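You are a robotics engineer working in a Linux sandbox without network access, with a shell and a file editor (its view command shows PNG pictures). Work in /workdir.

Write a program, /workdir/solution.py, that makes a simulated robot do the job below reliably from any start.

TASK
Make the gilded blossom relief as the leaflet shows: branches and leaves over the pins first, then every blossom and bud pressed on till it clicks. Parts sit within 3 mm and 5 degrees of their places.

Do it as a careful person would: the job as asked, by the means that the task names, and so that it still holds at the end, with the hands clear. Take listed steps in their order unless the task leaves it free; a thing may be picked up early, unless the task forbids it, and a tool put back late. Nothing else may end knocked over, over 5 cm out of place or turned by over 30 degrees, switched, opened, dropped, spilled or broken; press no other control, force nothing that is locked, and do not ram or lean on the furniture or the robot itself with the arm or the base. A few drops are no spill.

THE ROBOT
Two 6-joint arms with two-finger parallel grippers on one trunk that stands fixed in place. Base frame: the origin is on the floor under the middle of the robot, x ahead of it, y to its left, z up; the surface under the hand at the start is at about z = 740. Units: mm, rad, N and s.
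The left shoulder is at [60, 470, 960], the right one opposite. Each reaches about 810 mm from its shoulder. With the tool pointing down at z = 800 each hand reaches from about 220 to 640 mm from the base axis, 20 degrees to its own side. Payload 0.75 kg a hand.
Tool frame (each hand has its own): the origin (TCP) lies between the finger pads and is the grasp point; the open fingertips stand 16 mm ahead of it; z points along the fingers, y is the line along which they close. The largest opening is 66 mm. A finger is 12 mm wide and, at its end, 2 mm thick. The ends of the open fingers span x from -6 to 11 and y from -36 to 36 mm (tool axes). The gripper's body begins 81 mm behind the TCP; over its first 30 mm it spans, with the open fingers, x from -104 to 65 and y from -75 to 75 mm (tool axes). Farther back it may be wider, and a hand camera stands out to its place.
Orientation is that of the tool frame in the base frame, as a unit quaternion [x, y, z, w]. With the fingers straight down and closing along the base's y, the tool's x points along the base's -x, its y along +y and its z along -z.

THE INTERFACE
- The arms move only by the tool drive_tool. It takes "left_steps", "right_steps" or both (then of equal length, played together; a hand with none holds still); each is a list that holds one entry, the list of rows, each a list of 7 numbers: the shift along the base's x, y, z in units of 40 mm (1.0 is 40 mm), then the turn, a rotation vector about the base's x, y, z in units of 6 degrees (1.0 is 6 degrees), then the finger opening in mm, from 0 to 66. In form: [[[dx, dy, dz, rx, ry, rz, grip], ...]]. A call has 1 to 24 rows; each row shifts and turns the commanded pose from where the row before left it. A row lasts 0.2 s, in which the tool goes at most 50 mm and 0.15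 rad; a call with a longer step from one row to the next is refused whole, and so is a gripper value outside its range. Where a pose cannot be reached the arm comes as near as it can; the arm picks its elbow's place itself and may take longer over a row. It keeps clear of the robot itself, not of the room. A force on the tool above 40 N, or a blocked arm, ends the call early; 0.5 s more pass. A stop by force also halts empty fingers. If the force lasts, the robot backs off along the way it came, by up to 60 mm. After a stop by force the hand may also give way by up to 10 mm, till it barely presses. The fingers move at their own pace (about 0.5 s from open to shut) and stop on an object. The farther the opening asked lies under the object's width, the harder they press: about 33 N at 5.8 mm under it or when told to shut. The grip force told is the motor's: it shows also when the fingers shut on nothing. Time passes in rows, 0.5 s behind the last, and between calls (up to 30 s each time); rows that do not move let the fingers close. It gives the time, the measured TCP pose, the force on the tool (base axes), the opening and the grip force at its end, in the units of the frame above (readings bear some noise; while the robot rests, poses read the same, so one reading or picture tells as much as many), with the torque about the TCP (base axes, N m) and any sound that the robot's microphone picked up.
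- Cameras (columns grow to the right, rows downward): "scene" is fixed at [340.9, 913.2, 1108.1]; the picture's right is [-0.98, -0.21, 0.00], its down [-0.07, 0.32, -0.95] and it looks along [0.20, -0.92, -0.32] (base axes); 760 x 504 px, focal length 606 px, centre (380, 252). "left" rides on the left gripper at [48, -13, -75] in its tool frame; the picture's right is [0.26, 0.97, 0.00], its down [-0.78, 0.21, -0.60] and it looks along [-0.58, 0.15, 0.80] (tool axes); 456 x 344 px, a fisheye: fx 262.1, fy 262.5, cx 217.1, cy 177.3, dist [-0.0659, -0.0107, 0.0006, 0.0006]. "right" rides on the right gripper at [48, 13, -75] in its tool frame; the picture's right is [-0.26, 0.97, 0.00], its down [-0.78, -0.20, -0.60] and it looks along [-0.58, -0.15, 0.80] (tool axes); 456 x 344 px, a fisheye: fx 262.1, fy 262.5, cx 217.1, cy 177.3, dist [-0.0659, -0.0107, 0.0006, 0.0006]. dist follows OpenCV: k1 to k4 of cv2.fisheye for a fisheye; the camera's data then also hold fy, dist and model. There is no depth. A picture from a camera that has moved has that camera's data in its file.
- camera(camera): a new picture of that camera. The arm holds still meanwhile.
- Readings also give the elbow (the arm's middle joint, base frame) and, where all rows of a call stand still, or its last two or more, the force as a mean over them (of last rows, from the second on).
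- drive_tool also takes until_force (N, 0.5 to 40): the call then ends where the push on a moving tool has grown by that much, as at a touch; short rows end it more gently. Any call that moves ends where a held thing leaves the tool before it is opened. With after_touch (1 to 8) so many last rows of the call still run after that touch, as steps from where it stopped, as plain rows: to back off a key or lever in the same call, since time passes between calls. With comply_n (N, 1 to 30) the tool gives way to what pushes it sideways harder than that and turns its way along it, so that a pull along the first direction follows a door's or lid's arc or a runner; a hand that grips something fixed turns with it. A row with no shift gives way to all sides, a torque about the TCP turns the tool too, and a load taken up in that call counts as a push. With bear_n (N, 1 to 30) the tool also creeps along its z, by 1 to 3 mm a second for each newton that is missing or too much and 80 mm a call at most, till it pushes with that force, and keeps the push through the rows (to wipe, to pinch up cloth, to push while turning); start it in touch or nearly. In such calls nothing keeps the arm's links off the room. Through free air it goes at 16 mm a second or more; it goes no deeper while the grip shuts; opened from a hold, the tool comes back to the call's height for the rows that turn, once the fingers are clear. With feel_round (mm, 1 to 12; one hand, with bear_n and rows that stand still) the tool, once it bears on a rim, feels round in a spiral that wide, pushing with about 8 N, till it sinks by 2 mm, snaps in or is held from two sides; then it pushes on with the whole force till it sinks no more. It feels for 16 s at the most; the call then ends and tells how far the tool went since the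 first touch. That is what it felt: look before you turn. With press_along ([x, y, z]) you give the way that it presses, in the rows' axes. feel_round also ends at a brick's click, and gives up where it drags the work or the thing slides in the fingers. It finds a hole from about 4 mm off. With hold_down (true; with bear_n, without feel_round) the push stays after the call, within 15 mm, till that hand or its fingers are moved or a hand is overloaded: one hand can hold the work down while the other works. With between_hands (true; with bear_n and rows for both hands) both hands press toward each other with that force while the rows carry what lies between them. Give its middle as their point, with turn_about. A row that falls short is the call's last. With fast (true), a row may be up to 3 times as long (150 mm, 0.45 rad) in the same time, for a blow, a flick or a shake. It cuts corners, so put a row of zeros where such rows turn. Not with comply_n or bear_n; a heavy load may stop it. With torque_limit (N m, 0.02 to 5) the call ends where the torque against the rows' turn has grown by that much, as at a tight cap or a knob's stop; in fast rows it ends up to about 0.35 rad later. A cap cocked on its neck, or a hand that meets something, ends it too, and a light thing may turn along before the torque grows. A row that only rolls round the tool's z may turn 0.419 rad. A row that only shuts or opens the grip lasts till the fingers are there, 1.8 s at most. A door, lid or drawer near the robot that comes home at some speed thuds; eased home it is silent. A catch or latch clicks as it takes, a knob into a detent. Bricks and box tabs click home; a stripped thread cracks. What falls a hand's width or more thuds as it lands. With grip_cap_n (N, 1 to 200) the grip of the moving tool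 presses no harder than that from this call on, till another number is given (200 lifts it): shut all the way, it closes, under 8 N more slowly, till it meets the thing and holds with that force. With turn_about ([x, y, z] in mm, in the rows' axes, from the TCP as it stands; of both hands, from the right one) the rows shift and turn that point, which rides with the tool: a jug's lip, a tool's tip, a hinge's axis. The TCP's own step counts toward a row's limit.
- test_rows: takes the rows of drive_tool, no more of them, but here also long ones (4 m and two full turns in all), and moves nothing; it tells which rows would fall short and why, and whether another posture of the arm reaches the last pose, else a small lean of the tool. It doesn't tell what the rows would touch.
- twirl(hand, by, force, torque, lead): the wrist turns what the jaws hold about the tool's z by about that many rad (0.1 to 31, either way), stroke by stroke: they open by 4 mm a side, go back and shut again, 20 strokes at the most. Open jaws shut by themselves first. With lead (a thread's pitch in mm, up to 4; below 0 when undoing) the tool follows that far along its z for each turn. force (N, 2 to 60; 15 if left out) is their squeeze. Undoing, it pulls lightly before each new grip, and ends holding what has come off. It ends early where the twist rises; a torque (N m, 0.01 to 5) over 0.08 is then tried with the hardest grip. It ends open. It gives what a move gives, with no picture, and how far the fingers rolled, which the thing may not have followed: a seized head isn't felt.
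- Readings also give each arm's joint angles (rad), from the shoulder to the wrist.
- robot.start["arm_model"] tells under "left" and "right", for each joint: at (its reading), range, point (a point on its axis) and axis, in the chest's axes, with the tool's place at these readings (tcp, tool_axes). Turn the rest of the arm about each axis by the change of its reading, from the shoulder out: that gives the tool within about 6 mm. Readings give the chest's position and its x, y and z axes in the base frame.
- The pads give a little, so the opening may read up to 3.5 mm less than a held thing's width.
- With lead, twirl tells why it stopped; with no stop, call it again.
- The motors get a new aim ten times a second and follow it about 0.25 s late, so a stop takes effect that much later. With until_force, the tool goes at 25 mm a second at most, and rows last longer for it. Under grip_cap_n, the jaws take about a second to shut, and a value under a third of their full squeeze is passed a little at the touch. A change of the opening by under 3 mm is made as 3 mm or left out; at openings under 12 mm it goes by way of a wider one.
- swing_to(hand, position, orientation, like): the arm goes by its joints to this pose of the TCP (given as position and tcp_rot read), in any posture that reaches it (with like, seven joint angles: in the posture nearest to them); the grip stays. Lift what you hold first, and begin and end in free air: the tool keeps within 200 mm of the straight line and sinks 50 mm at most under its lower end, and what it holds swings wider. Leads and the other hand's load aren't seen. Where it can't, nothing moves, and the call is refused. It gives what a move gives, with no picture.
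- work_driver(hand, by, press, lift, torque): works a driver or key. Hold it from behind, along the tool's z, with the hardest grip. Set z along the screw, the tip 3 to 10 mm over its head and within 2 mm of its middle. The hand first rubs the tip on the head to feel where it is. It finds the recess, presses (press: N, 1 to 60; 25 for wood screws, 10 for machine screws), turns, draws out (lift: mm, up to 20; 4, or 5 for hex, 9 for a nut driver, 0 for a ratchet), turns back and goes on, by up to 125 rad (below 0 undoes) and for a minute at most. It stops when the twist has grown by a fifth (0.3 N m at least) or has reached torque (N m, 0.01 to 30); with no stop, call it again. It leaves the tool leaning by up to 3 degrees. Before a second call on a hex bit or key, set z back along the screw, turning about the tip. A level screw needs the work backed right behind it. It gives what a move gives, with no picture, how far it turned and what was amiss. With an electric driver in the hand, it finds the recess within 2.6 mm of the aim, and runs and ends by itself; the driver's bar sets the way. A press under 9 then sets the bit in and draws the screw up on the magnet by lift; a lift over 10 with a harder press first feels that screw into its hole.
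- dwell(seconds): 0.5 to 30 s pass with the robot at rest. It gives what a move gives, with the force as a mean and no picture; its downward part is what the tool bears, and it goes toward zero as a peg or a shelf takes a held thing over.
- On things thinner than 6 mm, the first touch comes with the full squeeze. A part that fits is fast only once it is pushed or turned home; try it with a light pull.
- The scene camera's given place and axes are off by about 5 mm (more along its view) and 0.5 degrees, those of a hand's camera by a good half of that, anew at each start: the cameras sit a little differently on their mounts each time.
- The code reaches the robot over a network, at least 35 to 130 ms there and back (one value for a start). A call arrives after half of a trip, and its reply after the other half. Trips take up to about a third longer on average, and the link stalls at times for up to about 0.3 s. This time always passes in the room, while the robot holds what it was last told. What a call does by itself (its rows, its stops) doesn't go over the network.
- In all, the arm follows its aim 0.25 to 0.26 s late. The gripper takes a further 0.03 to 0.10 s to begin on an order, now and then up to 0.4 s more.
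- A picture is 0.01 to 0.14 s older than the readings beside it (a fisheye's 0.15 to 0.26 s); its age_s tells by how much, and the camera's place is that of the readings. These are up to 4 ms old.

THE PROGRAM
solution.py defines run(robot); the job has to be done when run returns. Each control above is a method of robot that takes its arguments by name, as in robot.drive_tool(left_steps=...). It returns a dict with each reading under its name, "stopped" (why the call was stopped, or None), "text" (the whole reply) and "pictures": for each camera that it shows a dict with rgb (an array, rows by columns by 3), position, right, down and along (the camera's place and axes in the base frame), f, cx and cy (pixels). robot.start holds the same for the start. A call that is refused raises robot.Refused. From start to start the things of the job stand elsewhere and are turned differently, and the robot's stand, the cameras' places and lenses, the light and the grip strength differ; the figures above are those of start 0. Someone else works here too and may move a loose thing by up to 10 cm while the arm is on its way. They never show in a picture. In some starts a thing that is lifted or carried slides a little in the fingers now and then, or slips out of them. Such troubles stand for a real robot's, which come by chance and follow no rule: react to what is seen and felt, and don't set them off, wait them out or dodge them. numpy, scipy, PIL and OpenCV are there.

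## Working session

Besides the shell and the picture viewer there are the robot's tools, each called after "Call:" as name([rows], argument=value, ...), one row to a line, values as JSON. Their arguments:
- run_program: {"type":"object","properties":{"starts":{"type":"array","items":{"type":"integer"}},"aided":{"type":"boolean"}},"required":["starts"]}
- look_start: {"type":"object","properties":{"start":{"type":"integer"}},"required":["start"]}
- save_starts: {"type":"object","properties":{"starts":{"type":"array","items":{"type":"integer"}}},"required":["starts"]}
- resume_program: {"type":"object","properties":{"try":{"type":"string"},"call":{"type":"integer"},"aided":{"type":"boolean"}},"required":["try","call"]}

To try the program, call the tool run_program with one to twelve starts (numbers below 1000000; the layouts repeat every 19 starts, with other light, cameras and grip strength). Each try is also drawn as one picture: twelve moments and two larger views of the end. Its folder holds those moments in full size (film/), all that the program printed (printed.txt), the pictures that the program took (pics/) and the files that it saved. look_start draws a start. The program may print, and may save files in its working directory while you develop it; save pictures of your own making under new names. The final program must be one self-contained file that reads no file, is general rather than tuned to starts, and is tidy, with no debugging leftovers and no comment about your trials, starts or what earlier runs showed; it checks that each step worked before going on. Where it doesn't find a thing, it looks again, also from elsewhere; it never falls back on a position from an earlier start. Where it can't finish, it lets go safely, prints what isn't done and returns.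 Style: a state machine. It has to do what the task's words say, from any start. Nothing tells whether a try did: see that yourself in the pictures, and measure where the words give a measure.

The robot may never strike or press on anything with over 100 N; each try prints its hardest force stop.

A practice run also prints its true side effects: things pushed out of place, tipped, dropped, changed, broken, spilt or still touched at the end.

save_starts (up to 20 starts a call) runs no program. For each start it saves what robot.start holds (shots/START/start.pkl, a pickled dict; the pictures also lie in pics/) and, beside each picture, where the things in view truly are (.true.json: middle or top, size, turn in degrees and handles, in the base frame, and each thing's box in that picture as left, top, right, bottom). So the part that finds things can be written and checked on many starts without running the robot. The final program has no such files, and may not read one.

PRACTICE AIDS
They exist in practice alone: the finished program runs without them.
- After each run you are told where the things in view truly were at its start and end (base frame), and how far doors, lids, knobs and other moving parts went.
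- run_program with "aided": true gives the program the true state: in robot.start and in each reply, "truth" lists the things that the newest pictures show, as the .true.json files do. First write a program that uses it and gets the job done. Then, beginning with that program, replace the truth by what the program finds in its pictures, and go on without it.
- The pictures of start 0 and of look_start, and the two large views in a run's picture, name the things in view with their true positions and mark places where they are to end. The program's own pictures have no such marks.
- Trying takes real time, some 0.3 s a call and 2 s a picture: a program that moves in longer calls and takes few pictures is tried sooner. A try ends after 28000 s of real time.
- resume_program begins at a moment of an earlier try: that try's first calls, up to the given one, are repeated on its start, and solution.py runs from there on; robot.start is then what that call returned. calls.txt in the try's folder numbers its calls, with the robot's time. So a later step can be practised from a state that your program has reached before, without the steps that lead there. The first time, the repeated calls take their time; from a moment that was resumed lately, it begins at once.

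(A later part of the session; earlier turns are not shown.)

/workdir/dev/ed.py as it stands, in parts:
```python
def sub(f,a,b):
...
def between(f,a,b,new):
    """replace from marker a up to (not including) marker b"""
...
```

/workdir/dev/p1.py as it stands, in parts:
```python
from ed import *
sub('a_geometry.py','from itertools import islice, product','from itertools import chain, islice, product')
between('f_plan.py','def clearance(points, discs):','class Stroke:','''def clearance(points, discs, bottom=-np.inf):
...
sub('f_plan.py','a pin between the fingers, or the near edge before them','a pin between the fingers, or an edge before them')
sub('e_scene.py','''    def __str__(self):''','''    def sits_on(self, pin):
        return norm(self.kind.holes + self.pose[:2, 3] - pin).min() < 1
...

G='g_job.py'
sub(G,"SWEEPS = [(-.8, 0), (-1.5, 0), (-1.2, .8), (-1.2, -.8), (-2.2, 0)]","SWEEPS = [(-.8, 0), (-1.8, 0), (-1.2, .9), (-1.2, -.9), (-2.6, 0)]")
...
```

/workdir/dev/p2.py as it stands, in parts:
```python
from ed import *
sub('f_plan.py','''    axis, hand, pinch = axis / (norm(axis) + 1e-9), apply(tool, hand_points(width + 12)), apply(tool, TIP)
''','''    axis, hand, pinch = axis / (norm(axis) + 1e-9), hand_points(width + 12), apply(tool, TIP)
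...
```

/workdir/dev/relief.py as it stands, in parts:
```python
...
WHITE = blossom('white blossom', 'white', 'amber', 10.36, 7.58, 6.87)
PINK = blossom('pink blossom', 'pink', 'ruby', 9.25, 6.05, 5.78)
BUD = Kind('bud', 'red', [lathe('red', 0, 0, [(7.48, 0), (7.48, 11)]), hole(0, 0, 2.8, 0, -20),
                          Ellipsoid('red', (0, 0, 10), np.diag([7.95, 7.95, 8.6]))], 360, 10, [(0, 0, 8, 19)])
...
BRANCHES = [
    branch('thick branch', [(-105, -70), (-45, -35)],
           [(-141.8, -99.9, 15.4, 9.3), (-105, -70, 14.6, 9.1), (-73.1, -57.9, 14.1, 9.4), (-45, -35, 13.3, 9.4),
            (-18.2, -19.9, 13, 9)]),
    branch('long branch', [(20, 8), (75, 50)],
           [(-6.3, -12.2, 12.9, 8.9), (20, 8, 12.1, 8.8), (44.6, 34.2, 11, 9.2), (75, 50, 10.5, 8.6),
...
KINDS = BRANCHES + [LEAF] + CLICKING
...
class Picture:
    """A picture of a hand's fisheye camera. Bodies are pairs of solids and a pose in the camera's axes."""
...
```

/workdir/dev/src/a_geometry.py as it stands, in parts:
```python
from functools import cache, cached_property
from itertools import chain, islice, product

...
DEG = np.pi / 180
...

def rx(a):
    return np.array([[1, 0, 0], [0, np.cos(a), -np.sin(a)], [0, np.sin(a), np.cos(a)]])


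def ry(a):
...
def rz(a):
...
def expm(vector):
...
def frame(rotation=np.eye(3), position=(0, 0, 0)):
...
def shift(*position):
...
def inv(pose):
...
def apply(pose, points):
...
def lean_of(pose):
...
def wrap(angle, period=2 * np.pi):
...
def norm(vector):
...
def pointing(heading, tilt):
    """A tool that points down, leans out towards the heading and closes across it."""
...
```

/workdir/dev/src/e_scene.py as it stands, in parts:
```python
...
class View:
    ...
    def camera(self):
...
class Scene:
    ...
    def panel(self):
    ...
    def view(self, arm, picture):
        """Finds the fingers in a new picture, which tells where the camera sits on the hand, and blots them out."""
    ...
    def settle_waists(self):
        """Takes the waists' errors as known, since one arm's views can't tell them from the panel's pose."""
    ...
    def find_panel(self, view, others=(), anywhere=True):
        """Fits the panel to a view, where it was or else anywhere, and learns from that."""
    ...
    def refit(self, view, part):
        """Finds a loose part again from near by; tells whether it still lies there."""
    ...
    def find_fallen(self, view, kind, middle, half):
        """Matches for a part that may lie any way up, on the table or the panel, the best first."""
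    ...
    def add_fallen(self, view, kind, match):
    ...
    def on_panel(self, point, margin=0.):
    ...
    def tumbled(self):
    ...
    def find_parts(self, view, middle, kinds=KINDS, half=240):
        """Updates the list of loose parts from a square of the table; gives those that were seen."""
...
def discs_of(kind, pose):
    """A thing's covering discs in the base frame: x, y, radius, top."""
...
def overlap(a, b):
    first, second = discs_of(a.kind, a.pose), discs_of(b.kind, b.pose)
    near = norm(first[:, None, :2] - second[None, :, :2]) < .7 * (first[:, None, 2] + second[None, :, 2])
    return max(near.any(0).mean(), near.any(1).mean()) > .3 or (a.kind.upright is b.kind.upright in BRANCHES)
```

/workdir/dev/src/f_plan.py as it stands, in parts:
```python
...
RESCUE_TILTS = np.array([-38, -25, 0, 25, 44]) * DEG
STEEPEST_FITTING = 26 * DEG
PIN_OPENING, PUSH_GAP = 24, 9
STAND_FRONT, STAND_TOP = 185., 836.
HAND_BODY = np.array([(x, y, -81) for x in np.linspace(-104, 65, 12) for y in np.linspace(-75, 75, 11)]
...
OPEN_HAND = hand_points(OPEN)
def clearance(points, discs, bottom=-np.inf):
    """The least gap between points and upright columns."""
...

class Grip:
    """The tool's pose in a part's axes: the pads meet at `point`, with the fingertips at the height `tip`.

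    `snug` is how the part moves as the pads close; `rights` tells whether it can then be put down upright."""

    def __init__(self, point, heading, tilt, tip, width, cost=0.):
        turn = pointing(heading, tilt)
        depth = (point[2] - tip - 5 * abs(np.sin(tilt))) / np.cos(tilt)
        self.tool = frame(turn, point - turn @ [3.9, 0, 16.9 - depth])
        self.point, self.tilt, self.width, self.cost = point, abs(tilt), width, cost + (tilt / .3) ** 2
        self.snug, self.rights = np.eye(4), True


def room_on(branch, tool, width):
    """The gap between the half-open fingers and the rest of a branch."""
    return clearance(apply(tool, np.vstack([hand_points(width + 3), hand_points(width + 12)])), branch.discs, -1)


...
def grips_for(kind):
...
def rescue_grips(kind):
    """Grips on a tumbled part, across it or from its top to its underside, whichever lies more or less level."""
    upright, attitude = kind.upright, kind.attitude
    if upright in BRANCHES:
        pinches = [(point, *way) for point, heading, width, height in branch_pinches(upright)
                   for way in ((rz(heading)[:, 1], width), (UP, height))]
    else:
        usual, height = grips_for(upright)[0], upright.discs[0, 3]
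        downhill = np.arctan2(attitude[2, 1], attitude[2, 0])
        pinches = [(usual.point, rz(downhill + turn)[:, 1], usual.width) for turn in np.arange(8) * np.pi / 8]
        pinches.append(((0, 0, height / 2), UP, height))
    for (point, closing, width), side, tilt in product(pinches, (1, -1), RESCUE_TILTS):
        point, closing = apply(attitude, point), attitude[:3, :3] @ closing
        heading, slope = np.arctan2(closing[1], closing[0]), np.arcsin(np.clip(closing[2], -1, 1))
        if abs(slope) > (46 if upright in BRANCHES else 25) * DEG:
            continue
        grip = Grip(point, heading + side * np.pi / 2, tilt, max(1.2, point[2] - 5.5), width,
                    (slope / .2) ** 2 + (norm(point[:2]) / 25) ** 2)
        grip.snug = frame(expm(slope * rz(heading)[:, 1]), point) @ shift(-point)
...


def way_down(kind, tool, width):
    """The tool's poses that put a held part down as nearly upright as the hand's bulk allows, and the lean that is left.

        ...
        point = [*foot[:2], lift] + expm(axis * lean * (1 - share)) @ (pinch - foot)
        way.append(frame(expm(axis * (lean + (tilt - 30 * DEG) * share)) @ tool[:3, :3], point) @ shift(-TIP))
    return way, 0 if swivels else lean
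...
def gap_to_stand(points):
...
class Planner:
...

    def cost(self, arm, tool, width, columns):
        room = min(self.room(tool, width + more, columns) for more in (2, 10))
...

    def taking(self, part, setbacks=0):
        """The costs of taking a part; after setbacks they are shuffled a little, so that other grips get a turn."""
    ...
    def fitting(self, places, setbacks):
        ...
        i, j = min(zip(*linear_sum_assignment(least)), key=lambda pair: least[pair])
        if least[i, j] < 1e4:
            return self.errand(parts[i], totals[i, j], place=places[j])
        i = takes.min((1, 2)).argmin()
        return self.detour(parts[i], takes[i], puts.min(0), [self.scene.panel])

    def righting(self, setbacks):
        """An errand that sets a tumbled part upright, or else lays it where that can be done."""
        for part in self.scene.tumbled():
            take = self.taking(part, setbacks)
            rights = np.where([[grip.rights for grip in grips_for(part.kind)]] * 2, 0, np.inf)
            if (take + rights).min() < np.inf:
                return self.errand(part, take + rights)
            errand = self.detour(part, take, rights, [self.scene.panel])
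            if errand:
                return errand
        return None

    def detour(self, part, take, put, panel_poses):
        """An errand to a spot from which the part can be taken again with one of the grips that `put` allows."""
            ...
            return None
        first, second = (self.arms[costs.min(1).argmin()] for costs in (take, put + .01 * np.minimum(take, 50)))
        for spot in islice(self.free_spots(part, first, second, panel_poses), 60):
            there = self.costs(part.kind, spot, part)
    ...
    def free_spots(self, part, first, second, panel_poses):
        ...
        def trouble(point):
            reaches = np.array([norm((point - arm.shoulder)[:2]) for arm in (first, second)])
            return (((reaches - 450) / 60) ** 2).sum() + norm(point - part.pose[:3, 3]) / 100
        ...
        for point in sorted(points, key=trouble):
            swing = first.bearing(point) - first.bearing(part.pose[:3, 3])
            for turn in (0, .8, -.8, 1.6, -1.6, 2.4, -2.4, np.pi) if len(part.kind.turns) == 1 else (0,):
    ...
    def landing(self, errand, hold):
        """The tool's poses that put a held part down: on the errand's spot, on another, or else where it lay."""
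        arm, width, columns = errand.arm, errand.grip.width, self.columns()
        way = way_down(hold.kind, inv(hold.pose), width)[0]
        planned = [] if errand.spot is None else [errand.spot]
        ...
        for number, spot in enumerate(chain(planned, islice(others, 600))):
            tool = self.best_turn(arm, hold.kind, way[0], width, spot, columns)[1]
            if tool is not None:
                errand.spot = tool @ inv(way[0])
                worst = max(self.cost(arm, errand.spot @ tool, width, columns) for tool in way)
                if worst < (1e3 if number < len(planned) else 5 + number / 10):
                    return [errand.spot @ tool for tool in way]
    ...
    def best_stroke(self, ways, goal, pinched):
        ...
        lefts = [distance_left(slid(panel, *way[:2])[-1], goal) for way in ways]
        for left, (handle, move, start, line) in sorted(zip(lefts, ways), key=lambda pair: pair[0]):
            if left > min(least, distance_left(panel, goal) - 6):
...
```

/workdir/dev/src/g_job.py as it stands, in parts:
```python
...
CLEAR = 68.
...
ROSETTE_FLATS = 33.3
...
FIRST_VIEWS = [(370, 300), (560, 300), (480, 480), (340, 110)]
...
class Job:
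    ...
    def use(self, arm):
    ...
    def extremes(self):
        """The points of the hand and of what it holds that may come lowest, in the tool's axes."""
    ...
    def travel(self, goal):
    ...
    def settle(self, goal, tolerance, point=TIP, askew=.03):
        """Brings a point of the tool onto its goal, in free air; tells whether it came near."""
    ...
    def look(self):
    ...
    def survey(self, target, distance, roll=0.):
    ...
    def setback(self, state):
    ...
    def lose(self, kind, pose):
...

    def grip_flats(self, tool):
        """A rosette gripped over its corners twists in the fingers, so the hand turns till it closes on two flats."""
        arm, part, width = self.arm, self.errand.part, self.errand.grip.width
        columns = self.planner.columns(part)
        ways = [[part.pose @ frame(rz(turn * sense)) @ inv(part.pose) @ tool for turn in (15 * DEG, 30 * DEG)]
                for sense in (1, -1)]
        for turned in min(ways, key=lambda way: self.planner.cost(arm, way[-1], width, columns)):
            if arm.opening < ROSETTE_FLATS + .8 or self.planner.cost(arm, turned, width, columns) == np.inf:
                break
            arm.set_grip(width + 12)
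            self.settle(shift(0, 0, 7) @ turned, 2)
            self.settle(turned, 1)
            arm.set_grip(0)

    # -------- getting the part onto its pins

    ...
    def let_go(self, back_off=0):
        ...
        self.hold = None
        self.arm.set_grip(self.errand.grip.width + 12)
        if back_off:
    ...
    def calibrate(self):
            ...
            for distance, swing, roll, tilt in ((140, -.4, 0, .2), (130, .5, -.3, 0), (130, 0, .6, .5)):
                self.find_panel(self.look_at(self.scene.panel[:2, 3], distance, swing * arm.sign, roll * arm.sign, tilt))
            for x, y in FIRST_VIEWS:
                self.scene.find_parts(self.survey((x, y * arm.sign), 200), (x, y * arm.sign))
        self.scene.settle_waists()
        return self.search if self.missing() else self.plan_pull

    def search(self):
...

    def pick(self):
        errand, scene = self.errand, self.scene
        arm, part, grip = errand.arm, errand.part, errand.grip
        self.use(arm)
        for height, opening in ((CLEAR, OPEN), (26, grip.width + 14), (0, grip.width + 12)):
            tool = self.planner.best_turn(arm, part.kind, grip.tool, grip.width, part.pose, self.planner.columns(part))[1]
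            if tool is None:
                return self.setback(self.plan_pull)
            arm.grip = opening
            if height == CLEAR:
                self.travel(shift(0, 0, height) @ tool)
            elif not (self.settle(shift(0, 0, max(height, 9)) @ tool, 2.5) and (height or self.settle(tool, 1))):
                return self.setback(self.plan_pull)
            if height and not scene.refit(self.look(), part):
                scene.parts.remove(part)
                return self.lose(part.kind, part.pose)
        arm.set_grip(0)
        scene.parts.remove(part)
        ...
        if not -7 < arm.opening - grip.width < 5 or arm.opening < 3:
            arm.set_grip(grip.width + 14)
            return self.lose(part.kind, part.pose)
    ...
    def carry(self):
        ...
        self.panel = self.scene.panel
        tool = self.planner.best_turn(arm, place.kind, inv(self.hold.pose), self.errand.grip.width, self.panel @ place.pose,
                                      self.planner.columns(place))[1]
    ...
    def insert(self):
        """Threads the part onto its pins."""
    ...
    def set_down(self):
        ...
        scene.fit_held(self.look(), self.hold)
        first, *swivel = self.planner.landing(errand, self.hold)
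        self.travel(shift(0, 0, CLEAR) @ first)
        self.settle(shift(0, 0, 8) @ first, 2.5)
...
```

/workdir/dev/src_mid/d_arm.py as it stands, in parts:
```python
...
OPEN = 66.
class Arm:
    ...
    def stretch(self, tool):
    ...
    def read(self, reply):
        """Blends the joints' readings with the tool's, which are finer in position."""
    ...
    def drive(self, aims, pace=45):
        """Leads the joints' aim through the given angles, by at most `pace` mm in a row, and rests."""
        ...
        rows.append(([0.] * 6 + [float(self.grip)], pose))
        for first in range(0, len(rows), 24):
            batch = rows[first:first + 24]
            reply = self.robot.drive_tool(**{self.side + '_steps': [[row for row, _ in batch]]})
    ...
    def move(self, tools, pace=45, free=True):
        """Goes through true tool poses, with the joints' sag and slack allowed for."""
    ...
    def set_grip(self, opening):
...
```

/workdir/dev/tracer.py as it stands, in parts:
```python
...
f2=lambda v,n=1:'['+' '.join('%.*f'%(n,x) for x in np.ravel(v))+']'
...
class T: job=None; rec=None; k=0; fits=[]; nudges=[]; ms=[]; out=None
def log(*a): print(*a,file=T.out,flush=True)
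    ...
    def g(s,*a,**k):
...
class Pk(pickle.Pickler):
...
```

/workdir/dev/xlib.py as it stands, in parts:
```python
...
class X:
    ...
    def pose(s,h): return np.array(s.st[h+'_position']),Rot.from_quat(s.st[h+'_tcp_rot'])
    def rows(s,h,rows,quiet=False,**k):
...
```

```bash
cd /workdir/dev; cat > p3.py <<'EOF'
from ed import *
F='f_plan.py'; G='g_job.py'
between(F,'class Grip:','def room_on','''class Grip:
    """The tool's pose in a part's axes: the pads meet at `point`, with the fingertips at the height `tip`.

    `snug` is how the part moves as the pads close; `righting` is the cost of then putting it down upright."""

    def __init__(self, point, heading, tilt, tip, width, cost=0., spare=12):
        turn = pointing(heading, tilt)
        depth = (point[2] - tip - 5 * abs(np.sin(tilt))) / np.cos(tilt)
        self.tool = frame(turn, point - turn @ [3.9, 0, 16.9 - depth])
        self.point, self.tilt, self.width, self.opening = point, abs(tilt), width, width + spare
        self.cost, self.snug, self.righting = cost + (tilt / .3) ** 2, np.eye(4), 0.


''')
between(F,'    for (point, closing, width), side, tilt in product(pinches','def way_down','''    for (point, closing, width), side, tilt, spare in product(pinches, (1, -1), RESCUE_TILTS, (12, 4)):
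        point, closing = apply(attitude, point), attitude[:3, :3] @ closing
        heading, slope = np.arctan2(closing[1], closing[0]), np.arcsin(np.clip(closing[2], -1, 1))
        if abs(slope) > (46 if upright in BRANCHES else 25) * DEG or (spare < 12 and upright in BRANCHES):
            continue
        grip = Grip(point, heading + side * np.pi / 2, tilt, max(1.2, point[2] - 5.5), width,
                    (slope / .2) ** 2 + (norm(point[:2]) / 25) ** 2 + 12 - spare, spare)
        grip.snug = frame(expm(slope * rz(heading)[:, 1]), point) @ shift(-point)
        tool = inv(grip.snug @ attitude) @ grip.tool
        if upright not in BRANCHES or room_on(upright, tool, width) > 0:
            lean = way_down(upright, tool, width)[1]
            helps = lean < max((20 if upright is BUD else 50) * DEG, lean_of(attitude) - 85 * DEG)
            grip.righting = (lean / .25) ** 2 if helps else np.inf
            yield grip


''')
between(F,'    def cost(self, arm, tool, width, columns):','    def taking','''    def cost(self, arm, tool, grip, columns):
        room = min(self.room(tool, opening, columns) for opening in (grip.width + 2, grip.opening - 2))
        return self.strain(arm, tool) + max(6 - room, 0) ** 2 / 3 + TIGHT * (room < .5) if room > -1.5 else np.inf

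    def best_turn(self, arm, kind, tool, grip, pose, columns):
        """The least cost and its tool pose, over the turns of a part that look alike; `tool` is in the part's axes."""
        best = np.inf, None
        tools = [pose @ turn @ tool for turn in kind.turns]
        for strain, tool in sorted(((self.strain(arm, tool), tool) for tool in tools), key=first):
            if strain >= best[0]:
                break
            best = min(best, (self.cost(arm, tool, grip, columns), tool), key=first)
        return best

    def costs(self, kind, pose, thing=None, steepest=np.pi):
        """For each arm and each of the kind's grips, the cost of holding it at a pose."""
        columns = self.columns(thing)
        return np.array([[self.best_turn(arm, kind, grip.tool, grip, pose, columns)[0]
                          if grip.tilt < steepest else np.inf for grip in grips_for(kind)] for arm in self.arms])

    def viewpoints(self, target, distance, tilt, busy):
        """An arm and two poses from which its camera sees a point aslant, from different sides."""
        ways = []
        for arm, heading, lean in product(self.arms, np.arange(16) * np.pi / 8, (0, .2, .35, .5, .7, .9)):
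            turn = pointing(heading, lean)
            tool = frame(turn, target - turn @ apply(inv(arm.fingers), distance * np.array([0, -.2, .98])))
            tool[2, 3] += max(self.scene.table + 55 - apply(tool, OPEN_HAND)[:, 2].min(), 0)
            cost = min(self.strain(arm, tool), arm.stretch(tool) + 1e3) + ((lean - tilt) / .15) ** 2 + 2 * (arm is not busy)
            ways.append((cost, arm, heading, tool))
        pairs = [(a[0] + b[0] + ((abs(wrap(a[2] - b[2])) - np.pi / 2) / .25) ** 2, a[1], a[3], b[3])
                 for a, b in combinations(sorted(ways, key=first)[:50], 2) if a[1] is b[1]]
        return min(pairs, key=first)[1:]

''')
sub(F,"STEEPEST_FITTING = 26 * DEG\n","STEEPEST_FITTING = 26 * DEG\nTIGHT = 100\n")
sub(F,"if least[i, j] < 1e4:","if least[i, j] < TIGHT:")
sub(F,"""        i = takes.min((1, 2)).argmin()
        return self.detour(parts[i], takes[i], puts.min(0), [self.scene.panel])
""","""        easiest = takes.min((1, 2)).argmin()
        errand = self.detour(parts[easiest], takes[easiest], puts.min(0), [self.scene.panel])
        return errand if errand or least[i, j] == 1e4 else self.errand(parts[i], totals[i, j], place=places[j])
""")
between(F,'    def righting(self','    def detour','''    def righting(self, setbacks):
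        """An errand that sets a tumbled part upright, or else lays it where that can be done."""
        for part in self.scene.tumbled():
            take, put = self.taking(part, setbacks), np.array([[grip.righting for grip in grips_for(part.kind)]] * 2)
            if (take + put).min() < take.min() + put.min() + 25:
                return self.errand(part, take + put)
            errand = self.detour(part, take, put, [self.scene.panel])
            if errand:
                return errand
        return None

''')
sub(F,"arm, width, columns = errand.arm, errand.grip.width, self.columns()\n        way = way_down(hold.kind, inv(hold.pose), width)[0]","arm, grip, columns = errand.arm, errand.grip, self.columns()\n        way = way_down(hold.kind, inv(hold.pose), grip.width)[0]")
sub(F,"way[0], width, spot, columns)[1]","way[0], grip, spot, columns)[1]")
sub(F,"errand.spot @ tool, width, columns)","errand.spot @ tool, grip, columns)")
sub(F,"worst < (1e3 if","worst < (TIGHT if")
sub(F,"sorted(zip(lefts, ways), key=lambda pair: pair[0])","sorted(zip(lefts, ways), key=first)")
sub('a_geometry.py','from itertools import chain, islice, product','from itertools import chain, combinations, islice, product')
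sub('a_geometry.py','def rx(a):','def first(items):\n    return items[0]\n\n\ndef rx(a):')
sub('d_arm.py',"""        for first in range(0, len(rows), 24):
            batch = rows[first:first + 24]""","""        for begin in range(0, len(rows), 24):
            batch = rows[begin:begin + 24]""")
sub('e_scene.py',"""    first, second = discs_of(a.kind, a.pose), discs_of(b.kind, b.pose)
    near = norm(first[:, None, :2] - second[None, :, :2]) < .7 * (first[:, None, 2] + second[None, :, 2])""","""    these, those = discs_of(a.kind, a.pose), discs_of(b.kind, b.pose)
    near = norm(these[:, None, :2] - those[None, :, :2]) < .7 * (these[:, None, 2] + those[None, :, 2])""")
s=open('src/f_plan.py').read()
s=s.replace("first, second = (self.arms","taker, putter = (self.arms").replace("part, first, second, panel_poses","part, taker, putter, panel_poses").replace("in (first, second)]","in (taker, putter)]").replace("first.bearing","taker.bearing")
open('src/f_plan.py','w').write(s)
s=open('src/g_job.py').read()
s=s.replace("first, *swivel","tool, *swivel").replace(") @ first",") @ tool")
open('src/g_job.py','w').write(s)
between(G,'    def grip_flats','    # -------- getting','''    def grip_flats(self, tool):
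        """A rosette gripped over its corners twists in the fingers, so the hand turns till it closes on two flats."""
        arm, part, grip = self.arm, self.errand.part, self.errand.grip
        columns = self.planner.columns(part)
        ways = [[part.pose @ frame(rz(turn * sense)) @ inv(part.pose) @ tool for turn in (15 * DEG, 30 * DEG)]
                for sense in (1, -1)]
        for turned in min(ways, key=lambda way: self.planner.cost(arm, way[-1], grip, columns)):
            if arm.opening < ROSETTE_FLATS + .8 or self.planner.cost(arm, turned, grip, columns) > TIGHT:
                break
            arm.set_grip(grip.opening)
            self.settle(shift(0, 0, 7) @ turned, 2)
            self.settle(turned, 1)
            arm.set_grip(0)

''')
sub(G,"inv(self.hold.pose), self.errand.grip.width, self.panel","inv(self.hold.pose), self.errand.grip, self.panel")
sub(G,"self.arm.set_grip(self.errand.grip.width + 12)","self.arm.set_grip(self.errand.grip.width + 12)")
between(G,'    def pick(self):','        arm.set_grip(0)\n        scene.parts.remove','''    def pick(self):
        errand, scene = self.errand, self.scene
        arm, part, grip = errand.arm, errand.part, errand.grip
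        self.use(arm)
        for height, opening in ((CLEAR, OPEN), (26, grip.opening + 2), (0, grip.opening)):
            tool = self.planner.best_turn(arm, part.kind, grip.tool, grip, part.pose, self.planner.columns(part))[1]
            if tool is None:
                return self.setback(self.plan_pull)
            arm.grip, back = opening, shift(0, 0, -.7 * height / np.cos(grip.tilt))
            if height == CLEAR:
                self.travel(shift(0, 0, .3 * height) @ tool @ back)
            elif not (self.settle(shift(0, 0, 9) @ tool @ back, 2.5) and (height or self.settle(tool, 1))):
                return self.setback(self.plan_pull)
            if height and not scene.refit(self.look(), part):
                scene.parts.remove(part)
                return self.lose(part.kind, part.pose)
''')
sub(G,"arm.set_grip(grip.width + 14)","arm.set_grip(grip.opening)")
sub(G,'''roll * arm.sign, tilt))
            for x, y in FIRST_VIEWS:
                self.scene.find_parts(self.survey((x, y * arm.sign), 200), (x, y * arm.sign))
        self.scene.settle_waists()
''','''roll * arm.sign, tilt))
        self.scene.settle_waists()
        for arm, (x, y) in product(self.arms[::-1], FIRST_VIEWS):
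            self.use(arm)
            self.scene.find_parts(self.survey((x, y * arm.sign), 200), (x, y * arm.sign))
''')
EOF
python3 p3.py; python3 build.py; python3 lint.py
cat > cases.py <<'EOF'
"""dev only: drops parts and stores views of them with the truth"""
import tracer
from tracer import *
def truth_of(j,kind,near):
    want=kind.name
    c=[t for t in T.rec.truth or [] if t['name']==want or (kind is R.BUD and 'bud' in t['name'])]
    off=j.true_off
    known=[apply(p.pose,[0,0,0])[:2] for p in j.scene.parts if p.kind.upright is kind]+[apply(j.scene.panel,p.pose[:3,3])[:2] for p in j.scene.places if p.kind is kind and p.filled is not None]
    c=[t for t in c if kind in R.BRANCHES or all(norm(np.array(t['centre'][:2])+off-k)>22 for k in known)]
    return min(c,key=lambda t:norm(np.array(t['centre'][:2])-near[:2]),default=None)
def shoot(j,target,distance,tilt):
    arm,*tools=j.planner.viewpoints(np.array(target,float),distance,tilt,j.arm); j.use(arm); out=[]
    for tool in tools:
        arm.grip=OPEN; j.travel(tool); data=T.rec.camera(camera=arm.side)['pictures'][arm.side]; arm.drive([])
        v=j.scene.view(arm,Picture(data)); j.scene.find_panel(v,anywhere=False); out.append((arm.side,arm.angles,{k:x for k,x in data.items()},v.panel,T.rec.truth))
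    return out
def trial(j,rng,part,over,n):
    take=j.planner.taking(part)+np.array([-1.3*(g.tilt/.3)**2 for g in grips_for(part.kind)])
    if take.min()>90: return
    j.errand=j.planner.errand(part,take,spot=np.eye(4)); j.setbacks=0
    if j.pick()!=j.set_down: return
    arm=j.arm; kind=part.kind; want=rng.choice([20,70,110,135,135])*DEG; best=None
    for _ in range(1500):
        p=apply(j.scene.panel,[rng.uniform(-130,130),rng.uniform(-100,60),0]) if over else np.array([rng.uniform(280,560),arm.sign*rng.uniform(120,520),j.scene.table])
        tool=frame(rz(rng.uniform(-np.pi,np.pi))@ry(np.pi-rng.uniform(-110,110)*DEG)@rz(rng.uniform(-.5,.5)),p)
        tool=shift(0,0,j.scene.table+(58 if over else 45)-apply(tool,j.extremes())[:,2].min())@tool
        c=j.planner.strain(arm,tool)/5+abs(lean_of(tool@j.hold.pose)-want)/.1+1e3*(gap_to_stand(apply(tool,OPEN_HAND))<30)+1e3*(not over and j.scene.on_panel(p,130))+1e3*(clearance(np.array([p]),j.planner.columns())<9.9 and not over)
        if best is None or c<best[0]: best=c,tool
    tool=best[1]; j.travel(shift(0,0,25)@tool); arm.move([tool]); log('INJECT',kind.name,f2(tool[:3,3],0),'lean %.0f'%(lean_of(tool@j.hold.pose)/DEG),over)
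    j.hold=None; arm.set_grip(OPEN); arm.move([arm.tool()@shift(0,0,-30)])
    last=np.r_[tool[:2,3],j.scene.table+10]; wide=shoot(j,last,290,.1); t=None
    for w in wide:
        T.rec.truth=w[-1]; t=truth_of(j,kind,last) or t
    if t is None: log('  lost'); near=[]
    else:
        at=np.array(t['centre'])+np.r_[j.true_off,0]; near=shoot(j,at,200 if kind in BRANCHES else 175,.35)
        log('  TRUE',t['centre'],t['tilt'])
    os.makedirs('cases',exist_ok=True); Pk(open('cases/%02d.pkl'%n,'wb')).dump((j,kind,last,wide,near,t))
    if t is not None:
        vs=[j.scene.view(j.arm,Picture(w[2])) for w in near[-1:]]
        m=j.scene.find_fallen(vs[0],kind,at,25)
        if m and m[0].score>.5: j.scene.add_fallen(vs[0],kind,m[0])
def collect(j):
    rng=np.random.default_rng(int(abs(T.rec.start['left_position'][0]*977+T.rec.start['right_position'][1]*131)))
    fit=rng.random()<.5; state=j.calibrate
    while not (state==j.choose and (not fit or j.step==2)):
        try: state=state()
        except R.Dropped: state=j.recover
        if state is None: return
    j.find_panel(); t=[t for t in T.rec.truth if 'panel' in t['name']][0]; j.true_off=j.scene.panel[:2,3]-t['centre'][:2]
    parts=[p for p in j.scene.parts if p.kind in KINDS]; rng.shuffle(parts); parts.sort(key=lambda p:p.kind in (PINK,WHITE))
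    for n,part in enumerate(parts[:14]):
        if part not in j.scene.parts: continue
        try: trial(j,rng,part,rng.random()<(.6 if fit else .25),n)
        except R.Dropped: j.hold=None
def run(robot): tracer.run(robot,collect)
EOF
cat > ../solution.py <<'EOF'
import sys; sys.path.insert(0,'/workdir/dev')
from cases import run
EOF
df -h /workdir | tail -1; du -sh /workdir/runs
```

```text
undefined set()
unused ['_', '__str__', 'tries', 'viewpoints']
attrs? ['as_matrix', 'as_rotvec', 'default_rng', 'drive_tool', 'from_matrix', 'from_quat', 'uniform']
long lines 13 lines 1936
/dev/vda        252G  3.9G   78G   5% /
2.3G	/workdir/runs
```

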